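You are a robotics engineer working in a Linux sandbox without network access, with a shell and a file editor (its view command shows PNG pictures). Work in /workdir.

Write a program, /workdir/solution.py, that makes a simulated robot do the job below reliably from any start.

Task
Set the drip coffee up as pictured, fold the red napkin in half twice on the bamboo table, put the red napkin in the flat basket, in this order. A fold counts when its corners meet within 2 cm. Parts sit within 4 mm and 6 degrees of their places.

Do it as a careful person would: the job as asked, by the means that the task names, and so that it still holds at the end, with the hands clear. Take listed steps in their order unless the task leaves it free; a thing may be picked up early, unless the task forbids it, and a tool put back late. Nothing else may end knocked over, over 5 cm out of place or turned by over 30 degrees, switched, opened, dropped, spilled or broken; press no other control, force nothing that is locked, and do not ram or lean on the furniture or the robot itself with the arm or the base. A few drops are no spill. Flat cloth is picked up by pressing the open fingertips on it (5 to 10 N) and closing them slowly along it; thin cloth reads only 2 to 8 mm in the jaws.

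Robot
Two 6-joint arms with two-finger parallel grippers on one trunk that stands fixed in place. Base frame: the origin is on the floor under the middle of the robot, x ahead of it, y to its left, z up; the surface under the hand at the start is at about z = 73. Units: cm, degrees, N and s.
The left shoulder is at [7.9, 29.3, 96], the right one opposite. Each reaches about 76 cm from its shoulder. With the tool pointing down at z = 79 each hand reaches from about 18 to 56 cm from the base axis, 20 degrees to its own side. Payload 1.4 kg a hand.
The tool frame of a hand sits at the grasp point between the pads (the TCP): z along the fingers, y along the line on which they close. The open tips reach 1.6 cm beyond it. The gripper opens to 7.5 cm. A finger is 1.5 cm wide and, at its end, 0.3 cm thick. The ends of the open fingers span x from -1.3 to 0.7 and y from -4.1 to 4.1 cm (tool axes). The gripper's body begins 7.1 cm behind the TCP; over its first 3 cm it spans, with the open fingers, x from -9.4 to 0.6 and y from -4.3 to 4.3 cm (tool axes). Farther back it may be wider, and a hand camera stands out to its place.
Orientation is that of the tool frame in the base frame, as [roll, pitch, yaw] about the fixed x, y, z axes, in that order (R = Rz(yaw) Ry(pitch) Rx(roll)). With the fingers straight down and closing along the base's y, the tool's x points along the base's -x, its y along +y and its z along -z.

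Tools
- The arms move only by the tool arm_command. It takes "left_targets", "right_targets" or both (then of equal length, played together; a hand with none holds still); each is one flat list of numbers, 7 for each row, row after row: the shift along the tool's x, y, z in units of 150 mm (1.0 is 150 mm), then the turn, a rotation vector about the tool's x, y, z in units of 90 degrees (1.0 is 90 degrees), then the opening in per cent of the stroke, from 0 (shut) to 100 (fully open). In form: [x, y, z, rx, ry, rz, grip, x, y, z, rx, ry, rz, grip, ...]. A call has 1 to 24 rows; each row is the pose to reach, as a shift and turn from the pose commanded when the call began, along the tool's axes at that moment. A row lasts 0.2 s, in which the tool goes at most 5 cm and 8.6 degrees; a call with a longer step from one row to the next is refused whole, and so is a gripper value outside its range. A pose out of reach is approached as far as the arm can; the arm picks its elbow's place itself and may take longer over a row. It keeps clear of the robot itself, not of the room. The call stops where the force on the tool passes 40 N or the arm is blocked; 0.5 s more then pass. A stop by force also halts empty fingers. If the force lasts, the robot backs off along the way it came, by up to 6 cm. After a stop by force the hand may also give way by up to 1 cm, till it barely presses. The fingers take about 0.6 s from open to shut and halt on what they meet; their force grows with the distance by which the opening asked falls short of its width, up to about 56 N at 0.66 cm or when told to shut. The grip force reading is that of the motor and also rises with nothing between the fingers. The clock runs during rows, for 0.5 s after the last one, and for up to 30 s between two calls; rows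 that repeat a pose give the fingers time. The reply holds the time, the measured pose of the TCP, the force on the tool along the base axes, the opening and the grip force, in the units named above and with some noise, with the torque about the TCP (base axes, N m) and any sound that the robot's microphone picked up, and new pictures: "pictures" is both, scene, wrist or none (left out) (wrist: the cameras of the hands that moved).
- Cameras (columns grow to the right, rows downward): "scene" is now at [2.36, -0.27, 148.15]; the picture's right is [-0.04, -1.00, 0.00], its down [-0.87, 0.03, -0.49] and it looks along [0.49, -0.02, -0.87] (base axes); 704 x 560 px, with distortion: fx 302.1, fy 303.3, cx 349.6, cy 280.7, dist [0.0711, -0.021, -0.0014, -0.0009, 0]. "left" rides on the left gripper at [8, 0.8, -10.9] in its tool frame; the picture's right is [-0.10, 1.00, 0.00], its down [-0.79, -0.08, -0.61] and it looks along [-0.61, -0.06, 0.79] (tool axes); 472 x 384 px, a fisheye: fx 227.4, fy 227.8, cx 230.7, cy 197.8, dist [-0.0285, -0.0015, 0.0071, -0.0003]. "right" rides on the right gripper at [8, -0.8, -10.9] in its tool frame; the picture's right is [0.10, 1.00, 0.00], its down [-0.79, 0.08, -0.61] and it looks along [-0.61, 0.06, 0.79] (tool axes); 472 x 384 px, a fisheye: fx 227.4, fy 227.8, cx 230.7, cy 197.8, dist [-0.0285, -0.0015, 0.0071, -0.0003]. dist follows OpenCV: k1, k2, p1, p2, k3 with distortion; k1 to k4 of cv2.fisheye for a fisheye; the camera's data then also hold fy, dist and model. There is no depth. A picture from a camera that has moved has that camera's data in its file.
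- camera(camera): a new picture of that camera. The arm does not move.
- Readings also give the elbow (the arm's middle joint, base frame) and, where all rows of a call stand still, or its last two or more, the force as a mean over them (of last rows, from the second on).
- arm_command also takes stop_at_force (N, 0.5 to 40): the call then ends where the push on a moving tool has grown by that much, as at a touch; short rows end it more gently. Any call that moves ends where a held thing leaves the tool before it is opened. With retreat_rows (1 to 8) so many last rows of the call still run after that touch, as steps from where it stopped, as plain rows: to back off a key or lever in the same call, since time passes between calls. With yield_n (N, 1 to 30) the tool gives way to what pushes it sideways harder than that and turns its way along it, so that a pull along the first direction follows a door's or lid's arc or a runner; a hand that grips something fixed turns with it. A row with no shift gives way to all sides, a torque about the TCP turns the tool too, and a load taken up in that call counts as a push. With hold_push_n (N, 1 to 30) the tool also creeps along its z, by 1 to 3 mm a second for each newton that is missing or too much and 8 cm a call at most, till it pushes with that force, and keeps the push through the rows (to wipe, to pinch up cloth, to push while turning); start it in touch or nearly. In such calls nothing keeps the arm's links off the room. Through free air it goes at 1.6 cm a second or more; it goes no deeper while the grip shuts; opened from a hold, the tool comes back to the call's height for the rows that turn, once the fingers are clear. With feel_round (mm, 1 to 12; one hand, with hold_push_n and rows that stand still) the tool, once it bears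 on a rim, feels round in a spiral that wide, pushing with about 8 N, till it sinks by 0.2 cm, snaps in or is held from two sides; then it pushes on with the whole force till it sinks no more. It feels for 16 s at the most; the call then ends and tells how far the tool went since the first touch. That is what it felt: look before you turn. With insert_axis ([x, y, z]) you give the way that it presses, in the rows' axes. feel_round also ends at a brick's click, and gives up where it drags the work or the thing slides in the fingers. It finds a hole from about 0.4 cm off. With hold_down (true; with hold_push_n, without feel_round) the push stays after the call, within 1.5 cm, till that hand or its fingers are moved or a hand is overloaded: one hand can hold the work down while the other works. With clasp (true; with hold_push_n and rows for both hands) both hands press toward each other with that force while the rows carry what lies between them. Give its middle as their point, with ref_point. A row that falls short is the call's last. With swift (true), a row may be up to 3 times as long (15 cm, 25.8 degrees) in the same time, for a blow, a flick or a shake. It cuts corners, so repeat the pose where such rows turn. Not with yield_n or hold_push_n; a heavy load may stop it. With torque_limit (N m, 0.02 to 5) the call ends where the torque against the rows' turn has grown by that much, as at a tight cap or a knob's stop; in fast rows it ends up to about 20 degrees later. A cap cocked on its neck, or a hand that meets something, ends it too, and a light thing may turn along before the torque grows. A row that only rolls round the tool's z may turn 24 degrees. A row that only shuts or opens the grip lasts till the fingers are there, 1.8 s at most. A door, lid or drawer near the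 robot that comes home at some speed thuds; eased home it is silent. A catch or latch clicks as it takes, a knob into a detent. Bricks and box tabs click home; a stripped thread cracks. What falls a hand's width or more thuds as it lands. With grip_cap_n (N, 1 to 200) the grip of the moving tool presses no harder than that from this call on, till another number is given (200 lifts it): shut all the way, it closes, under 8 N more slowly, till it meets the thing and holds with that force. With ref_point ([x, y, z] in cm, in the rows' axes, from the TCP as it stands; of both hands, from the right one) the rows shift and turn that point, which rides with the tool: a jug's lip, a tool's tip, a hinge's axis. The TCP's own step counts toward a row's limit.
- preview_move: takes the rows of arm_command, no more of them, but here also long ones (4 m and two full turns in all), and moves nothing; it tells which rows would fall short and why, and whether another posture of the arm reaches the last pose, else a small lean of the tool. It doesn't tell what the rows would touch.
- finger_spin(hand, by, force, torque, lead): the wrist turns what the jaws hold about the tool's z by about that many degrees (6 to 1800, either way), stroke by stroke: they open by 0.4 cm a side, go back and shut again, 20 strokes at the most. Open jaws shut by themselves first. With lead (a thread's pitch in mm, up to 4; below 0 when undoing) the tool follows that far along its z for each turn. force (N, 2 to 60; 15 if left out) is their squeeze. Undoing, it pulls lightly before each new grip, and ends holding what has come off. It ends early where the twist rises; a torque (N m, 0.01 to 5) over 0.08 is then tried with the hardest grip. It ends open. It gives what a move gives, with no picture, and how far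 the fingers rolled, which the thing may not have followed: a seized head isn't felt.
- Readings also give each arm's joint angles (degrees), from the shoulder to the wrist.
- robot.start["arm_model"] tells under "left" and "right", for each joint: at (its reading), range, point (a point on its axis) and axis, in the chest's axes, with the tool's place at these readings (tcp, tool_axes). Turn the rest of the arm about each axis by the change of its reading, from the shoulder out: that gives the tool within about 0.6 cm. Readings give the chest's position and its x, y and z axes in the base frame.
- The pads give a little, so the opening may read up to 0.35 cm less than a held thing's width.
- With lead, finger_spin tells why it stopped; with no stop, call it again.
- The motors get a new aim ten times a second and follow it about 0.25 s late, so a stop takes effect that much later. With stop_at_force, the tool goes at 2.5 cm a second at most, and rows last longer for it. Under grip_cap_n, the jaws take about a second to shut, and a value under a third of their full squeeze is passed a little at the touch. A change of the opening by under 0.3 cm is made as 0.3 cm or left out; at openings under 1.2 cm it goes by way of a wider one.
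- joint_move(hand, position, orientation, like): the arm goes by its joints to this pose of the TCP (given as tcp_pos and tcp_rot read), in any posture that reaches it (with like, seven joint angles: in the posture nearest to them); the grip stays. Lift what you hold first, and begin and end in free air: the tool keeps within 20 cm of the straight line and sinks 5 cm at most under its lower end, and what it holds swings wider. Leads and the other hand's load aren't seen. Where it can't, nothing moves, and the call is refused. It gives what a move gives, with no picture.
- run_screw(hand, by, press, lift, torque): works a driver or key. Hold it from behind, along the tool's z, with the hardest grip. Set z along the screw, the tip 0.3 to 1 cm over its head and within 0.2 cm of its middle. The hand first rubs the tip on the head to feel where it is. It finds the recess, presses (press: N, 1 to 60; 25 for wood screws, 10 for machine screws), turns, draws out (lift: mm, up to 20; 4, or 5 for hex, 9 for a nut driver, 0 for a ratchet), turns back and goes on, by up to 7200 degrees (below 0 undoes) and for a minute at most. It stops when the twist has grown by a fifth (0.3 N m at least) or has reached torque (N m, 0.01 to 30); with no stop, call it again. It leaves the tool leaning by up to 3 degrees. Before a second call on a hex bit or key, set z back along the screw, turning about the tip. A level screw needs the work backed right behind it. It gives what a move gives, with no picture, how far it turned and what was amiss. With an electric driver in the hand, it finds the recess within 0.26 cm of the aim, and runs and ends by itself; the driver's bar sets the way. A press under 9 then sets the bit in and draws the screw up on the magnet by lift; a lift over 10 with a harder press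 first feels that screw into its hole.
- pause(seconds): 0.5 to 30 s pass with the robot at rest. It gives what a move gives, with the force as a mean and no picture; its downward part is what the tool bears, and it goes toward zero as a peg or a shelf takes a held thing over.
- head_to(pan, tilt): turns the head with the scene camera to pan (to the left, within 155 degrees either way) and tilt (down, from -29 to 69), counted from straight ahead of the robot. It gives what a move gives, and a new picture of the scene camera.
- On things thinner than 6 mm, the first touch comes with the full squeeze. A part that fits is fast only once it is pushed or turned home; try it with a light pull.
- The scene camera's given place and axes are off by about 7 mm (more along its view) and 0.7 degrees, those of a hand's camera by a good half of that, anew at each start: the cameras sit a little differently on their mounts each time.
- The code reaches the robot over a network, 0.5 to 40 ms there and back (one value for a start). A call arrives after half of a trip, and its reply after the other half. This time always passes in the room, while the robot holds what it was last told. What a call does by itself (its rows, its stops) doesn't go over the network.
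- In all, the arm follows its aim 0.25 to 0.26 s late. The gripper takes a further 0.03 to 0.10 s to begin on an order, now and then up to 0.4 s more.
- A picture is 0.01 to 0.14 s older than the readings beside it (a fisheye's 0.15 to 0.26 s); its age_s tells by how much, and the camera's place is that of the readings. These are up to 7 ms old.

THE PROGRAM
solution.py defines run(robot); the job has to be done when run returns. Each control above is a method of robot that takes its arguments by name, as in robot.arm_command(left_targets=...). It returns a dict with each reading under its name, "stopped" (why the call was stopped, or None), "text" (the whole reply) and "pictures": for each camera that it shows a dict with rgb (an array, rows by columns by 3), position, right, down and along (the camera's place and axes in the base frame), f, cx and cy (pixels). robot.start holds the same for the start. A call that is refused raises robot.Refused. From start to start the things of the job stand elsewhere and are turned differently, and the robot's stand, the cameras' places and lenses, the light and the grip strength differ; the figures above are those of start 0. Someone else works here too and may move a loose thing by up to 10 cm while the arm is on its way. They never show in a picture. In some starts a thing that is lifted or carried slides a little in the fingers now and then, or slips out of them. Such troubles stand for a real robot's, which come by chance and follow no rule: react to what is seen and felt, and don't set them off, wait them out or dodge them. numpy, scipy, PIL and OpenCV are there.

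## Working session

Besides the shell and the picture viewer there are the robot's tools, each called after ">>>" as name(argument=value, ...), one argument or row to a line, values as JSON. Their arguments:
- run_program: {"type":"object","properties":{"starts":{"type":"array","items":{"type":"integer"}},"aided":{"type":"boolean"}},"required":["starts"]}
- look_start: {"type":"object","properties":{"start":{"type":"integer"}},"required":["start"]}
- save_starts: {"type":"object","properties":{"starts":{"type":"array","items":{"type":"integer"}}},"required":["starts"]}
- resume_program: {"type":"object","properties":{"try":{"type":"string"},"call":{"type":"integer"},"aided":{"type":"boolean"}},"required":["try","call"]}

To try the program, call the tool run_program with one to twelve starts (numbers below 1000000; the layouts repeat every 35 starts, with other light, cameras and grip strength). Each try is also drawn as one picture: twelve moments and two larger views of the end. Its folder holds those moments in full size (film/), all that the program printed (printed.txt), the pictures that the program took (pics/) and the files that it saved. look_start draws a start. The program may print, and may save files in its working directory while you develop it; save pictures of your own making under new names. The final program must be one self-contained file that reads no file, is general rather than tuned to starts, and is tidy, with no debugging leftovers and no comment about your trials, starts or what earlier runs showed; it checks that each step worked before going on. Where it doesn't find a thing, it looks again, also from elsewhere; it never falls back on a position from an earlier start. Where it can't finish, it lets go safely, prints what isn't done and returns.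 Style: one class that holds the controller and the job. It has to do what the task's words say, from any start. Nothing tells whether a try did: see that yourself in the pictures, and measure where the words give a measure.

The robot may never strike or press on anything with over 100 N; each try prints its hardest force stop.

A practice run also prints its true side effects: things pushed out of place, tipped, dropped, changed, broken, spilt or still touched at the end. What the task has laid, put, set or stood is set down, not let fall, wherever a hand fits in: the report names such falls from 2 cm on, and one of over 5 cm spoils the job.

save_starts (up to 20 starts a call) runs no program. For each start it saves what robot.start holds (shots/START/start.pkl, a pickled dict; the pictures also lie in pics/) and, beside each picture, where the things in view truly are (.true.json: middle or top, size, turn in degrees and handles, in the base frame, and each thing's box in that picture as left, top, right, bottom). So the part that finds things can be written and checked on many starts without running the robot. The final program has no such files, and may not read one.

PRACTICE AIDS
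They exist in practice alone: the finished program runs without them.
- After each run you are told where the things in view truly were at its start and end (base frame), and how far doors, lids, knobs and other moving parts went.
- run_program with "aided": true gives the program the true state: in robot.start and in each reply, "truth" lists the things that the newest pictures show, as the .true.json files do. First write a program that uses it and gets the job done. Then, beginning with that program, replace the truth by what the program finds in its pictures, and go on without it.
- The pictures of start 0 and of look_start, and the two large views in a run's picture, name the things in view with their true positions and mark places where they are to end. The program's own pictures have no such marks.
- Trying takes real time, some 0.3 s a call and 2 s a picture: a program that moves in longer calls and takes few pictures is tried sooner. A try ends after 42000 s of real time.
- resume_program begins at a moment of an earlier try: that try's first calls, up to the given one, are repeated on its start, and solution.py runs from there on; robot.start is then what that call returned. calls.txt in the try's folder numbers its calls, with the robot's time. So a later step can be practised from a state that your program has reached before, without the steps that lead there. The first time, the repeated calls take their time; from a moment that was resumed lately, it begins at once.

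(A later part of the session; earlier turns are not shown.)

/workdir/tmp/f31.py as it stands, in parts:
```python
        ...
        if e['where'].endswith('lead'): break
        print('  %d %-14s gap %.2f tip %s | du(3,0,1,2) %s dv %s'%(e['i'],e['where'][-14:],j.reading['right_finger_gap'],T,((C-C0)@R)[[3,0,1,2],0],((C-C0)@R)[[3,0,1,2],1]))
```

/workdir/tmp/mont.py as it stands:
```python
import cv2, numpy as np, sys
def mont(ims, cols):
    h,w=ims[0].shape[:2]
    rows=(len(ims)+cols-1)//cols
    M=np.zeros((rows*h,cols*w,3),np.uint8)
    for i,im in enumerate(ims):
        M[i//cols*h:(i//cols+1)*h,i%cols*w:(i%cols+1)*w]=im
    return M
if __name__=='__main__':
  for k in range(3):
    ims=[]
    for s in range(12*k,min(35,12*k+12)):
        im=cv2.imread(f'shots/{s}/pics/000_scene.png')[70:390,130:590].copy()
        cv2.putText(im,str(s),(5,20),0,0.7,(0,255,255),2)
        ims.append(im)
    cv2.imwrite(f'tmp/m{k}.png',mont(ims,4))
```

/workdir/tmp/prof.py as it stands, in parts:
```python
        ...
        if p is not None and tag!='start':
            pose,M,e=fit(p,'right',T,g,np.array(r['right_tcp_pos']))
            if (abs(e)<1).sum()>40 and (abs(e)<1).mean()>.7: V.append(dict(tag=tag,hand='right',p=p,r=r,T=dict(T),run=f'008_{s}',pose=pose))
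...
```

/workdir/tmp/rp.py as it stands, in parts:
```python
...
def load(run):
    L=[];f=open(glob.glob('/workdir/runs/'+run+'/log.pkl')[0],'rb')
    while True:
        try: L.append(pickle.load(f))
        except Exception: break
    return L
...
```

View /workdir/runs/049_start1090/film.png

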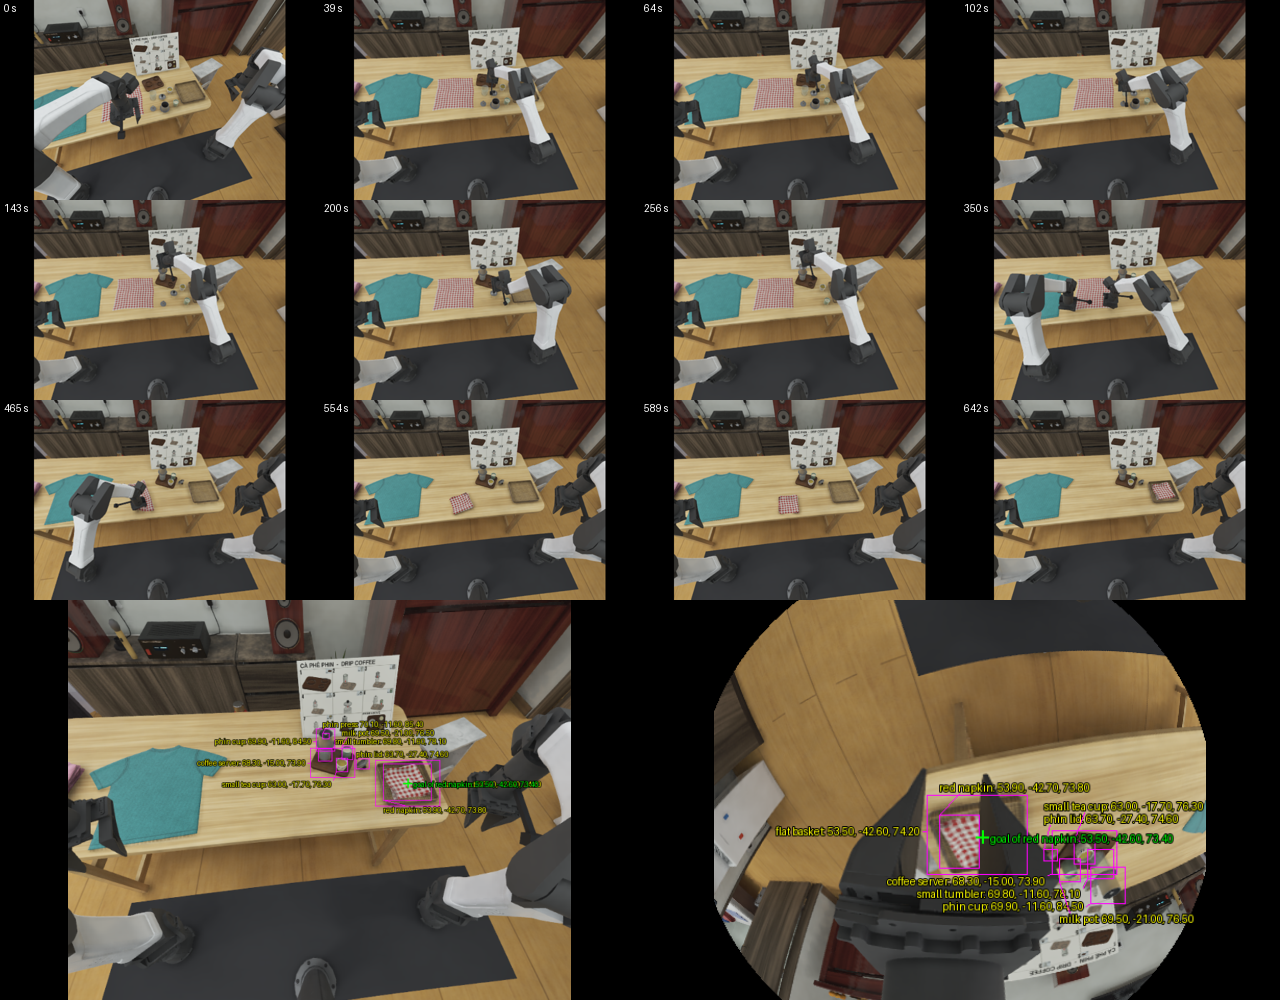

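```bash
cd /workdir/tmp && cat > f36.py <<'E'
# f36.py RUN_START name...: true place of things at each change
from rp import *
L=load(sys.argv[1].replace('_','_start'))
for name in sys.argv[2:]:
    last=None
    for e in L:
        t=e['state']['truth'].get(name)
        if t is None: continue
        c=np.array(t['centre'])
        if last is None or norm(c-last)>.4:
            r=e['state']['reading'] if 'reading' in e['state'] else {}
            print(name,e['i'],e['cam'],e['where'][-60:],c,t.get('yaw'),r.get('clock'),r.get('right_tcp_pos'),r.get('right_finger_gap'));last=c
E
python f36.py 049_1090 'phin lid'; grep -n 'lid' ../runs/049_start1090/out.txt | head -60 | cut -c1-200
```

```text
phin lid 0 scene begin>find_napkin>survey [ 54.1 -19.1  74.5] -86.0 7.8 [22.32, -41.11, 100.13] 7.51
phin lid 58 right take [ 53.9 -19.2  76.1] -86.0 209.5 [53.12, -19.42, 78.05] 1.45
phin lid 59 right set_down>travel [ 70.  -12.1  91.2] -83.0 214.9 [69.25, -12.4, 93.32] 1.45
phin lid 60 right set_down>nudge [ 69.8 -11.5  90.1] -82.0 216.7 [69.03, -11.83, 92.22] 1.45
phin lid 61 right set_down>nudge [ 69.8 -11.4  89.1] -82.0 218.0 [69.07, -11.79, 91.23] 1.45
phin lid 62 right set_down>nudge [ 69.9 -11.4  89.5] -82.0 219.2 [69.14, -11.84, 91.62] 1.45
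phin lid 63 right set_down>nudge [ 70.1 -11.4  90.1] -82.0 220.5 [69.38, -11.85, 92.16] 1.45
phin lid 64 right set_down>nudge [ 69.9 -11.5  89.1] -82.0 221.7 [69.17, -12.01, 91.21] 1.45
phin lid 66 right set_down>nudge [ 70.1 -11.5  89.9] -82.0 224.3 [69.4, -12.06, 92.03] 1.45
phin lid 67 right set_down>nudge [ 70.  -11.6  89.1] -82.0 226.2 [69.34, -12.12, 91.16] 1.45
phin lid 68 right set_down>nudge [ 70.4 -11.5  89.1] -82.0 228.0 [69.66, -12.04, 91.08] 1.45
phin lid 71 right set_down [ 70.  -11.7  89.8] -82.0 241.0 [69.3, -12.12, 91.95] 1.45
phin lid 72 right set_down>nudge [ 69.7 -11.8  88.5] -83.0 242.3 [68.93, -12.1, 90.64] 1.45
phin lid 73 right set_down>nudge [ 70.  -11.6  90.3] -82.0 244.1 [69.16, -11.96, 92.43] 1.45
phin lid 74 right set_down>nudge [ 69.7 -11.6  89.4] -82.0 246.0 [68.99, -11.99, 91.53] 1.45
phin lid 75 right set_down>nudge [ 70.  -11.5  89. ] -82.0 247.9 [69.28, -11.9, 91.12] 1.45
phin lid 78 right set_down>nudge [ 69.6 -11.6  88.4] -82.0 256.5 [68.82, -11.94, 90.45] 1.45
phin lid 100 right set_down>nudge [ 69.4 -11.6  89.1] -80.0 317.8 [62.48, -17.97, 78.85] 4.52
phin lid 101 right set_down>nudge [ 66.9 -12.2  90.1] -77.0 319.0 [62.48, -18.0, 78.47] 4.52
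phin lid 102 right set_down>let_go>fingers [ 66.5 -11.8  89.9] -83.0 322.6 [62.4, -17.93, 77.99] 5.89
phin lid 103 right set_down>let_go>withdraw [ 65.3 -12.1  92.3] -77.0 324.6 [61.19, -18.28, 81.32] 5.89
phin lid 104 scene find_napkin>survey [ 63.7 -27.4  74.6] 83.0 331.9 [22.2, -40.73, 100.05] 5.89
5:#4 t17 w71 make_room>slide_server>grasp>travel r 1 [ 22.21 -41.08  99.91] lag [ 0.02  0.01 -0.02] F [-1.5, -0.1, -0.2] gap 7.51 0.1 
7:#6 t24 w100 make_room>slide_server>grasp>travel r 29 [ 68.42 -18.89  80.65] lag [ 0.11 -0.06  0.46] F [-1.5, 0.1, 0.2] gap 6.29 0.0 
9:#7 t27 w113 make_room>slide_server>grasp r 11 [ 67.2  -19.65  76.45] lag [0.06 0.08 0.4 ] F [0.3, -0.5, -0.5] gap 6.29 0.0 
11:#8 t29 w125 make_room>slide_server>grasp>nudge r 6 [ 67.16 -19.71  75.72] lag [0.08 0.26 0.37] F [-0.5, -0.8, 0.7] gap 6.29 0.6 
13:#9 t30 w134 make_room>slide_server>grasp>nudge r 3 [ 67.19 -19.76  75.71] lag [0.14 0.4  0.39] F [-0.8, 0.0, 0.2] gap 6.29 0.0 
14:#10 t32 w144 make_room>slide_server>grasp>fingers r 4 [ 67.16 -19.89  75.71] lag [0.09 0.28 0.38] F [-1.1, -0.8, 0.2] gap 4.58 0.1 
15:#11 t34 w151 make_room>slide_server>grasp>fingers r 3 [ 67.15 -19.94  75.7 ] lag [0.08 0.23 0.38] F [-1.8, 0.3, 0.8] gap 4.15 32.8 
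16:#12 t39 w186 make_room>slide_server r 24 [ 63.21 -18.    75.76] lag [ 0.41 -0.13  0.03] F [1.6, 0.2, 1.4] gap 4.12 31.5 
17:#13 t41 w196 make_room>slide_server>fingers r 5 [ 62.92 -17.98  75.74] lag [ 0.14 -0.1   0.03] F [-0.2, -0.5, 0.1] gap 6.32 0.2 
18:  obs5 r  ser:87 lid:95 tea:84 tum:63 bas:73  | tumbler off [-14.34  -0.14  -1.19] tilt 0.1 ERR [ 0.01  0.06 -0.04] ttilt 0
19:#14 t43 w205 make_room>slide_server>withdraw r 7 [ 61.17 -17.7   79.21] lag [ 0.09 -0.1  -0.45] F [1.6, 0.0, 0.6] gap 6.32 0.0 
20:#16 t50 w227 make_room>slide_server>survey>park>travel r 26 [ 22.16 -41.07 100.1 ] lag [ 0.07 -0.11  0.1 ] F [0.4, -0.9, 0.1] gap 6.32 0.0 
21:  obs6 s  ser:98 phi:76 lid:90 tea:78 pre:88 pot:45/43 tum:58 bas:87  | tumbler off [-14.34  -0.13  -1.19] tilt 0.1 ERR [ 0.    0.06 -0.04] ttilt 0
22:  obs7 r  ser:91 lid:100 tea:75 tum:80  | tumbler off [-14.34  -0.14  -1.19] tilt 0.1 ERR [ 0.    0.05 -0.04] ttilt 0
23:#19 t61 w271 make_room>slide_server>grasp>travel r 29 [ 63.07 -18.52  80.23] lag [-0.03  0.01  0.41] F [-0.9, -0.5, -0.9] gap 6.32 0.0 
24:  obs8 r  ser:78 lid:87 tea:74 tum:74  | tumbler off [-14.35  -0.14  -1.19] tilt 0.1 ERR [-0.    0.05 -0.04] ttilt 0
25:#20 t63 w280 make_room>slide_server>grasp r 8 [ 63.3  -18.22  76.76] lag [0.2  0.11 0.64] F [-1.3, 0.0, 0.0] gap 6.32 0.1 
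26:  obs9 r  ser:70 lid:83 tea:73 tum:73  | tumbler off [-14.35  -0.14  -1.19] tilt 0.1 ERR [-0.    0.05 -0.04] ttilt 0
27:#21 t64 w286 make_room>slide_server>grasp>nudge r 3 [ 63.03 -18.27  76.1 ] lag [0.16 0.15 0.47] F [0.1, 0.6, -0.7] gap 6.32 0.0 
28:  obs10 r  ser:74 lid:88 tea:72 tum:69  | tumbler off [-14.36  -0.14  -1.19] tilt 0.1 ERR [-0.01  0.05 -0.04] ttilt 0
29:#22 t66 w294 make_room>slide_server>grasp>nudge r 3 [ 63.08 -18.25  75.75] lag [0.2  0.23 0.46] F [3.8, 0.1, 0.8] gap 6.32 0.1 
30:#23 t68 w302 make_room>slide_server>grasp>fingers r 4 [ 63.08 -18.32  75.69] lag [0.2  0.12 0.39] F [-1.0, 0.1, 0.3] gap 4.61 0.0 
31:#24 t69 w309 make_room>slide_server>grasp>fingers r 3 [ 63.09 -18.33  75.68] lag [0.22 0.08 0.4 ] F [0.9, 0.0, 1.8] gap 4.03 31.6 
32:#25 t73 w331 make_room>slide_server r 16 [ 62.35 -17.09  75.79] lag [ 0.01  0.03 -0.03] F [5.5, 0.6, -0.4] gap 4.03 31.3 
33:#26 t75 w341 make_room>slide_server>fingers r 5 [ 62.38 -17.16  75.82] lag [ 0.04 -0.04  0.  ] F [0.2, 0.1, 0.1] gap 6.38 0.1 
34:  obs11 r  ser:86 lid:95 tea:82 tum:71  | tumbler off [-15.08   0.15  -1.2 ] tilt 0.1 ERR [ 0.04 -0.03 -0.05] ttilt 0
35:#27 t77 w349 make_room>slide_server>withdraw r 7 [ 61.14 -17.07  79.38] lag [ 0.08 -0.16 -0.43] F [1.1, 0.5, 0.2] gap 6.38 0.0 
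36:#29 t83 w374 make_room>slide_server>survey>park>travel r 25 [ 22.26 -40.96  99.88] lag [ 0.21 -0.01 -0.12] F [0.6, -0.5, 0.9] gap 6.38 0.1 
37:  obs12 s  ser:98 phi:78 lid:90 tea:80 pre:88 pot:54/56 tum:57 bas:87  | tumbler off [-15.08   0.15  -1.2 ] tilt 0.1 ERR [ 0.03 -0.03 -0.05] ttilt 0
38:  obs13 r  ser:95 lid:97 tea:80 tum:80 bas:77  | tumbler off [-15.07   0.15  -1.19] tilt 0.1 ERR [ 0.04 -0.03 -0.04] ttilt 0
40:  obs14 r  ser:94 lid:93 tea:80 pre:71 tum:58  | tumbler off [-15.07   0.14  -1.19] tilt 0.1 ERR [ 0.04 -0.04 -0.04] ttilt 0
42:  obs15 r  ser:93 lid:97 tea:73 pre:81 tum:72  | tumbler off [-15.07   0.14  -1.19] tilt 0.1 ERR [ 0.04 -0.04 -0.04] ttilt 0
46:  obs16 r  ser:94 phi:86 lid:89 tea:68 pre:94 tum:88  | tumbler off [-15.99  -0.32  -0.38] tilt 2.5 ERR [ 0.06 -0.12 -0.03] ttilt 2
97:  obs39 r  ser:95 phi:85 lid:72 tea:65 pre:97 tum?0  | press off [-24.52   2.19 -10.33] tilt 0.3 ERR [-0.02 -0.11  0.07] ttilt 0
99:  obs40 r  ser:94 lid:60/52 tea:21/69/69 pre:92 tum?4  | press off [-24.52   2.19 -10.33] tilt 0.3 ERR [-0.02 -0.11  0.07] ttilt 0
101:  obs41 r  ser:94 lid:58/61 tea:72 pre:94 tum?4  | press off [-24.53   2.19 -10.32] tilt 0.3 ERR [-0.03 -0.12  0.08] ttilt 0
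105:  obs42 r  ser:79 phi:81 lid:60/59 tea:72 pre:100 tum?0  | press off [-24.71   2.19  -8.61] tilt 1.0 ERR [-0.08 -0.1   0.09] ttilt 0
132:  obs55 r  ser:88 lid:85 tea:33/84  | lid off [-15.73  -7.56 -13.75] tilt 0.4 ERR [-0.14 -0.15  0.15] ttilt 0
134:  obs56 r  ser:87 lid:70 tea!41/44/47/47 pot?35/35 tum?16  | lid off [-15.73  -7.56 -13.75] tilt 0.5 ERR [-0.14 -0.16  0.15] ttilt 0
136:  obs57 r  ser:87 lid:69/69 tea:52/58 pot?43/37 tum?36/36  | lid off [-15.73  -7.57 -13.75] tilt 0.5 ERR [-0.14 -0.16  0.15] ttilt 0
140:  obs58 r  ser:84 lid:65/78 tea:60/53 pot?39/50  | lid off [-15.98  -7.69 -12.09] tilt 0.5 ERR [-0.19 -0.17  0.21] ttilt 1
142:  obs59 r  phi:79 lid!36/45  | lid off [ 0.2  -0.52  3.07] tilt 0.2 ERR [-0.12 -0.11  0.27] ttilt 1
144:  obs60 r  phi:84 lid!37/33  | lid off [-0.07  0.1   1.92] tilt 0.8 ERR [-0.17 -0.1   0.22] ttilt 1
146:  obs61 r  phi:85 lid:57/57  | lid off [-0.2   0.09  0.97] tilt 0.9 ERR [-0.2  -0.2   0.27] ttilt 1
148:  obs62 r  phi:84 lid!51/58/9  | lid off [-0.11  0.12  1.38] tilt 0.5 ERR [-0.23 -0.18  0.28] ttilt 0
150:  obs63 r  phi:83 lid!37/14  | lid off [0.17 0.14 1.98] tilt 0.3 ERR [-0.17 -0.17  0.28] ttilt 0
152:  obs64 r  phi:82 lid!54/58/51/58  | lid off [-0.12  0.06  0.98] tilt 0.7 ERR [-0.24 -0.14  0.28] ttilt 1
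154:  obs65 r  phi:82 lid!51/58/47  | lid off [-0.13  0.06  1.09] tilt 0.7 ERR [-0.24 -0.14  0.29] ttilt 1
156:  obs66 r  phi:84 lid!42/61/51/63  | lid off [0.12 0.08 1.79] tilt 0.0 ERR [-0.2  -0.12  0.29] ttilt 0
158:  obs67 r  phi:80 lid:55/70  | lid off [ 0.05 -0.    0.96] tilt 0.1 ERR [-0.17 -0.11  0.26] ttilt 0
160:  obs68 r  phi:80 lid:57/64  | lid off [0.45 0.07 0.93] tilt 1.0 ERR [-0.21 -0.04  0.23] ttilt 1
162:  obs69 r  phi:73 lid:57/67  | lid off [ 0.16 -0.03  0.93] tilt 0.4 ERR [-0.28 -0.14  0.23] ttilt 0
164:  obs70 r  phi:78 lid:57/58  | lid off [ 0.13 -0.09  0.94] tilt 0.3 ERR [-0.22 -0.19  0.24] ttilt 0
166:  obs71 r  phi:85 lid!37/3  | lid off [ 0.07 -0.11  1.73] tilt 0.1 ERR [-0.16 -0.11  0.33] ttilt 0
168:  obs72 r  phi:82 lid:68/68  | lid off [-0.33 -0.2   0.39] tilt 0.9 ERR [-0.34 -0.1   0.29] ttilt 1
170:  obs73 r  phi:85 lid!51/61/54/6  | lid off [-0.01 -0.    2.2 ] tilt 0.2 ERR [-0.35 -0.11  0.3 ] ttilt 1
172:  obs74 r  phi:78 lid!54/61/61/61  | lid off [-0.24 -0.07  1.27] tilt 0.7 ERR [-0.26 -0.17  0.27] ttilt 0
174:  obs75 r  phi:87 lid:60/64  | lid off [-0.   -0.02  0.84] tilt 0.3 ERR [-0.13 -0.12  0.24] ttilt 1
176:  obs76 r  phi:65 lid:57/62  | lid off [0.16 0.02 0.63] tilt 0.9 ERR [-0.09  0.02  0.03] ttilt 2
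178:  obs77 r  phi:70 lid:62/64  | lid off [ 0.14 -0.01  0.65] tilt 1.0 ERR [-0.11 -0.12  0.05] ttilt 2
```

```bash
cd /workdir && cat src/60_coffee.py src/80_run.py
```

```text
    # ------------------------------------------------------------ the coffee

    def off_seat(self, name, aside=(0, 0, 0)):
        """A part's distance from its place, or from a spot aside of it, level and in height, and its tilt."""
        miss = invert(shift(*aside) @ seat(name, self.poses())) @ self.pose(name)
        return norm(miss[:2, 3]), miss[2, 3], np.degrees(np.arccos(min(miss[2, 2], 1)))

    def sunk(self, name):
        """Whether the press has dipped into the cup, where little of it shows."""
        if name != 'press' or 'phin' not in self.anchor:
            return False
        level, height, _ = self.off_seat(name)
        return level < 1.5 and height < STACKING[name][2] + 0.8

    def between_pads(self, hand, name, x):
        held = invert(self.tool(hand, x)) @ self.pose(name, x)
        return np.array([carry(held, [0, 0, GRIPS[name][1] + 1])[1] / 0.06, held[1, 2] / np.radians(0.7)])

    def holds(self, hand, width):
        return abs(self.reading[hand + '_finger_gap'] - width) < 0.7

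    def withdraw(self, hand, rise, **options):
        """Draws a hand back from a thing: upward, and along the fingers where they lean."""
        start = self.tool(hand)
        back = -start[:3, 2] * [1, 1, 0]
        self.go(hand, shift(*(back * rise * 0.7)) @ shift(z=rise) @ start, speed=1.5, **options)

    def sighted(self, name, hand):
        """Whether a thing is where it is thought to be; if the hand's last picture missed it, it looks from higher up."""
        if name in self.missed:
            self.go(hand, shift(z=6) @ self.tool(hand), speed=2.0, look=True)
        return name not in self.missed

    def grasp(self, name, hand, grip, width, above):
        """Comes down on a thing and closes the fingers on it; grip gives the hand's pose from the thing's."""
        def goal(rise=0.0):
            return shift(z=rise) @ grip(self.pose(name))

        self.park('left' if hand == 'right' else 'right')
        planned = self.pose(name)[:3, 3]
        self.travel(hand, goal(above), gap=opening(width), look=True)
        if not self.sighted(name, hand) or norm(self.pose(name)[:3, 3] - planned) > 1.5:
            raise RuntimeError(f'the {name} has been moved')
        self.go(hand, goal(above), goal(0.3), speed=1.5, look=True)
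        for _ in range(5):
            if (abs(goal() - self.tool(hand))[:3, 3] < [0.2, 0.2, 0.3]).all():
                break
            self.nudge(hand, goal(), look=True)
        if norm((goal() - self.tool(hand))[:3, 3]) > 0.7:
            raise RuntimeError(f'the {name} is not between the fingers')
        self.fingers(hand, width + 0.5, 2, grip_cap_n=GRIP_FORCE)
        self.fingers(hand, 0, 1, grip_cap_n=GRIP_FORCE)
        if not self.holds(hand, width):
            raise RuntimeError(f'the fingers missed the {name}')

    def take(self, name, hand, lean, yaw):
        """Grips a part and lifts it a little."""
        width, height = GRIPS[name]
        self.grasp(name, hand, lambda pose: grip_pose(name, pose[:3, 3], yaw, lean), width, HEIGHTS[name] - height + 3)
        self.origin = self.pose(name)[:3, 3], yaw
        self.forget(name, 1, [0.15, 0.15, 0.03, 1.5, 1.5, 0])
        self.learn(lambda x: self.between_pads(hand, name, x), hand, name)
        self.hand_over(name, hand)
        self.go(hand, shift(z=2) @ self.tool(hand), speed=1.0, look=True)

    def holding_at(self, hand, foot, yaw):
        """The hand's pose that has the held part upright at foot."""
        back = invert(self.load(hand)[1])
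        return shift(*foot) @ turn(2, yaw + 90 - heading(back[:2, 1])) @ back

    def let_go(self, name, hand, rest):
        """Opens the fingers on a part that should come to rest at the given pose, and looks at it."""
        self.fingers(hand, GRIPS[name][0] + 0.5, 3)
        self.put(name, rest, [0.12, 0.12, 0.1, 1.5, 1.5, 0])
        self.missed.discard(name)
        self.fingers(hand, min(GRIPS[name][0] + 1.3, STROKE), 2, look=True)
        self.withdraw(hand, HEIGHTS[name] - GRIPS[name][1] + 2, look=True)

    def set_down(self, name, hand, yaw):
        """Brings the held part over its place, lowers it in and lets go.

        The hand's camera tells least how far away the part is, so further tries aim a little nearer and farther.
        """
        depth, aside = STACKING[name][2], np.zeros(3)

        def over(rise):
            return self.holding_at(hand, seat(name, self.poses())[:3, 3] + aside + [0, 0, rise], yaw)

        def step(rise, wiggle=0.0):
            for support in supports(name):
                self.loosen(support, 0.02 + wiggle / 5, 0.15)
            self.nudge(hand, over(rise), wiggle, look=True)
            return self.off_seat(name, aside)[:2]

        self.travel(hand, over(depth + 2), supports(name), speed=2.0, look=True)
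        if 'server' in self.missed:
            self.survey()
            self.travel(hand, over(depth + 2), supports(name), speed=2.0, look=True)
        for attempt, farther in enumerate((0, -0.2, 0.2, 0, -0.4, 0.4)):
            aside = farther * turn(2, yaw)[:3, 0]
            level, height, _ = self.off_seat(name, aside)
            for _ in range(7):
                if level < 0.1 and depth + 0.15 < height < depth + 1.0:
                    break
                level, height = step(max(depth + 0.6, height - 0.7))
            stalls = 0
            while height > (0.5 if name == 'press' else 0.15) and stalls < (1 if height < 0.3 else 3):
                before = height
                level, height = step(max(height - 0.9, -0.2), (0.2 + 0.04 * attempt) * stalls)
                stalls += height > before - 0.12
            if height < max(0.35, depth / 4):
                break
            self.go(hand, shift(z=max(depth + 1 - height, 0.8)) @ self.tool(hand), speed=0.7, look=True)
        else:
            raise RuntimeError(f'the {name} does not go into its place')
        self.let_go(name, hand, seat(name, self.poses()))

    def stand(self, name, hand, foot, yaw):
        """Stands a held part on a free spot."""
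        self.travel(hand, self.holding_at(hand, foot + [0, 0, 1.5], yaw), speed=2.0, look=True)
        for _ in range(5):
            if self.pose(name)[2, 3] > foot[2] + 0.15:
                self.nudge(hand, self.holding_at(hand, foot, yaw), look=True)
        self.let_go(name, hand, shift(*self.pose(name)[:2, 3], foot[2]))

    def set_aside(self, name):
        foot, hand, lean, yaw_up, yaw_down = plan_aside(name, self.poses(), self.cloth, self.edge)
        self.take(name, hand, lean, yaw_up)
        self.stand(name, hand, foot, yaw_down)

    def slide_server(self, way, hand, width, grip):
        """Grips a ring of the empty server and slides it over the table."""
        self.grasp('server', hand, lambda pose: pose @ grip, width, 4)
        self.put('server', way[-1], [0.8, 0.8, 0.02, 0.1, 0.1, 5])
        self.go(hand, *(pose @ grip for pose in way[1:]), speed=0.7)
        self.fingers(hand, opening(width))
        self.withdraw(hand, 4, look=True)
        self.survey()

    def make_room(self):
        """Brings the empty server's rings within easy reach; the part nearest to it may have to give way."""
        for _ in range(3):
            poses = self.poses()
            merit = seating_merit(poses)
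            slide = plan_slide(poses, self.cloth, merit + 0.6 if merit > 0 else 2) if merit < 3.3 else None
            if slide:
                self.slide_server(*slide)
            elif merit > 0:
                return
            else:
                self.set_aside(min(STACKING, key=lambda name: norm((poses[name] - poses['server'])[:3, 3])))
        if seating_merit(self.poses()) < 0:
            raise RuntimeError('the server is out of reach')

    def place(self, name):
        def plan():
            return plan_part(name, self.poses(), seat(name, self.poses())[:3, 3])

        merit, hand, lean, yaw_up, yaw_down = plan()
        if merit < 0:
            self.set_aside(name)
            merit, hand, lean, yaw_up, yaw_down = plan()
        if merit < 0:
            raise RuntimeError(f'there is no room to handle the {name}')
        self.take(name, hand, lean, yaw_up)
        self.set_down(name, hand, yaw_down)
        if not self.sighted(name, hand) or (np.abs(self.off_seat(name)) > [0.4, 0.4, 5]).any():
            raise RuntimeError(f'the {name} does not sit in its place')
        self.placed.append(name)

    # ------------------------------------------------------------ the whole job

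    def release(self):
        """Sets down what the hands hold, and lets go."""
        pinching = [hand for hand in SIDE if self.holds_cloth(hand)]
        if pinching:
            for hand in pinching:
                self.settle(hand)
            drop = min(clearance([self.tool(hand)], 0, self.poses()) for hand in pinching) - 2
            self.glide({hand: [shift(z=-max(drop, 0)) @ self.aim[hand]] for hand in pinching}, speed=1.5)
        for hand in SIDE:
            if self.load(hand):
                name = self.load(hand)[0]
                self.go(hand, shift(z=STACKING[name][2] + 1.5) @ self.tool(hand), speed=1.0)
                self.stand(name, hand, *self.origin)
            elif self.gap[hand] == 0:
                self.fingers(hand, min(self.reading[hand + '_finger_gap'] + 2, STROKE))
                self.withdraw(hand, 3)

    def attempt(self, step, *arguments):
        """Does a step of the job; after a trouble it lets go, looks and tries again. Tells whether it is done."""
        for tries in range(V['tries']):
            try:
                if tries:
                    self.release()
                    for hand in SIDE:
                        self.forget((hand, 'offset'), 1, np.full(6, 0.5))
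                    self.survey()
                step(*arguments)
                return True
            except (RuntimeError, self.robot.Refused) as trouble:
                print(trouble)
        return False

    def begin(self):
        self.find_napkin()
        self.fixtures['card'] = shift(*self.pose('server')[:3, 3]) @ CARD

    def finish(self):
        self.release()
        for hand in sorted(SIDE, key=lambda hand: self.read(hand)[0, 3]):
            self.park(hand)

    def run(self):
        for hand in SIDE:
            self.see_fingers(hand, self.robot.start['pictures'][hand])
        steps = [('finding the things', self.begin), ('making room', self.make_room),
                 *((f'setting up the {name}', self.place, name) for name in STACKING),
                 ('folding the napkin', self.fold), ('putting the napkin in the basket', self.stow)]
        while steps and self.attempt(*steps[0][1:]):
            del steps[0]
        for _ in range(2):
            with contextlib.suppress(RuntimeError, self.robot.Refused):
                self.finish()
        print('Not done: ' + ', '.join(words for words, *_ in steps) if steps else 'Done.')


def run(robot):
    Job(robot).run()
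```

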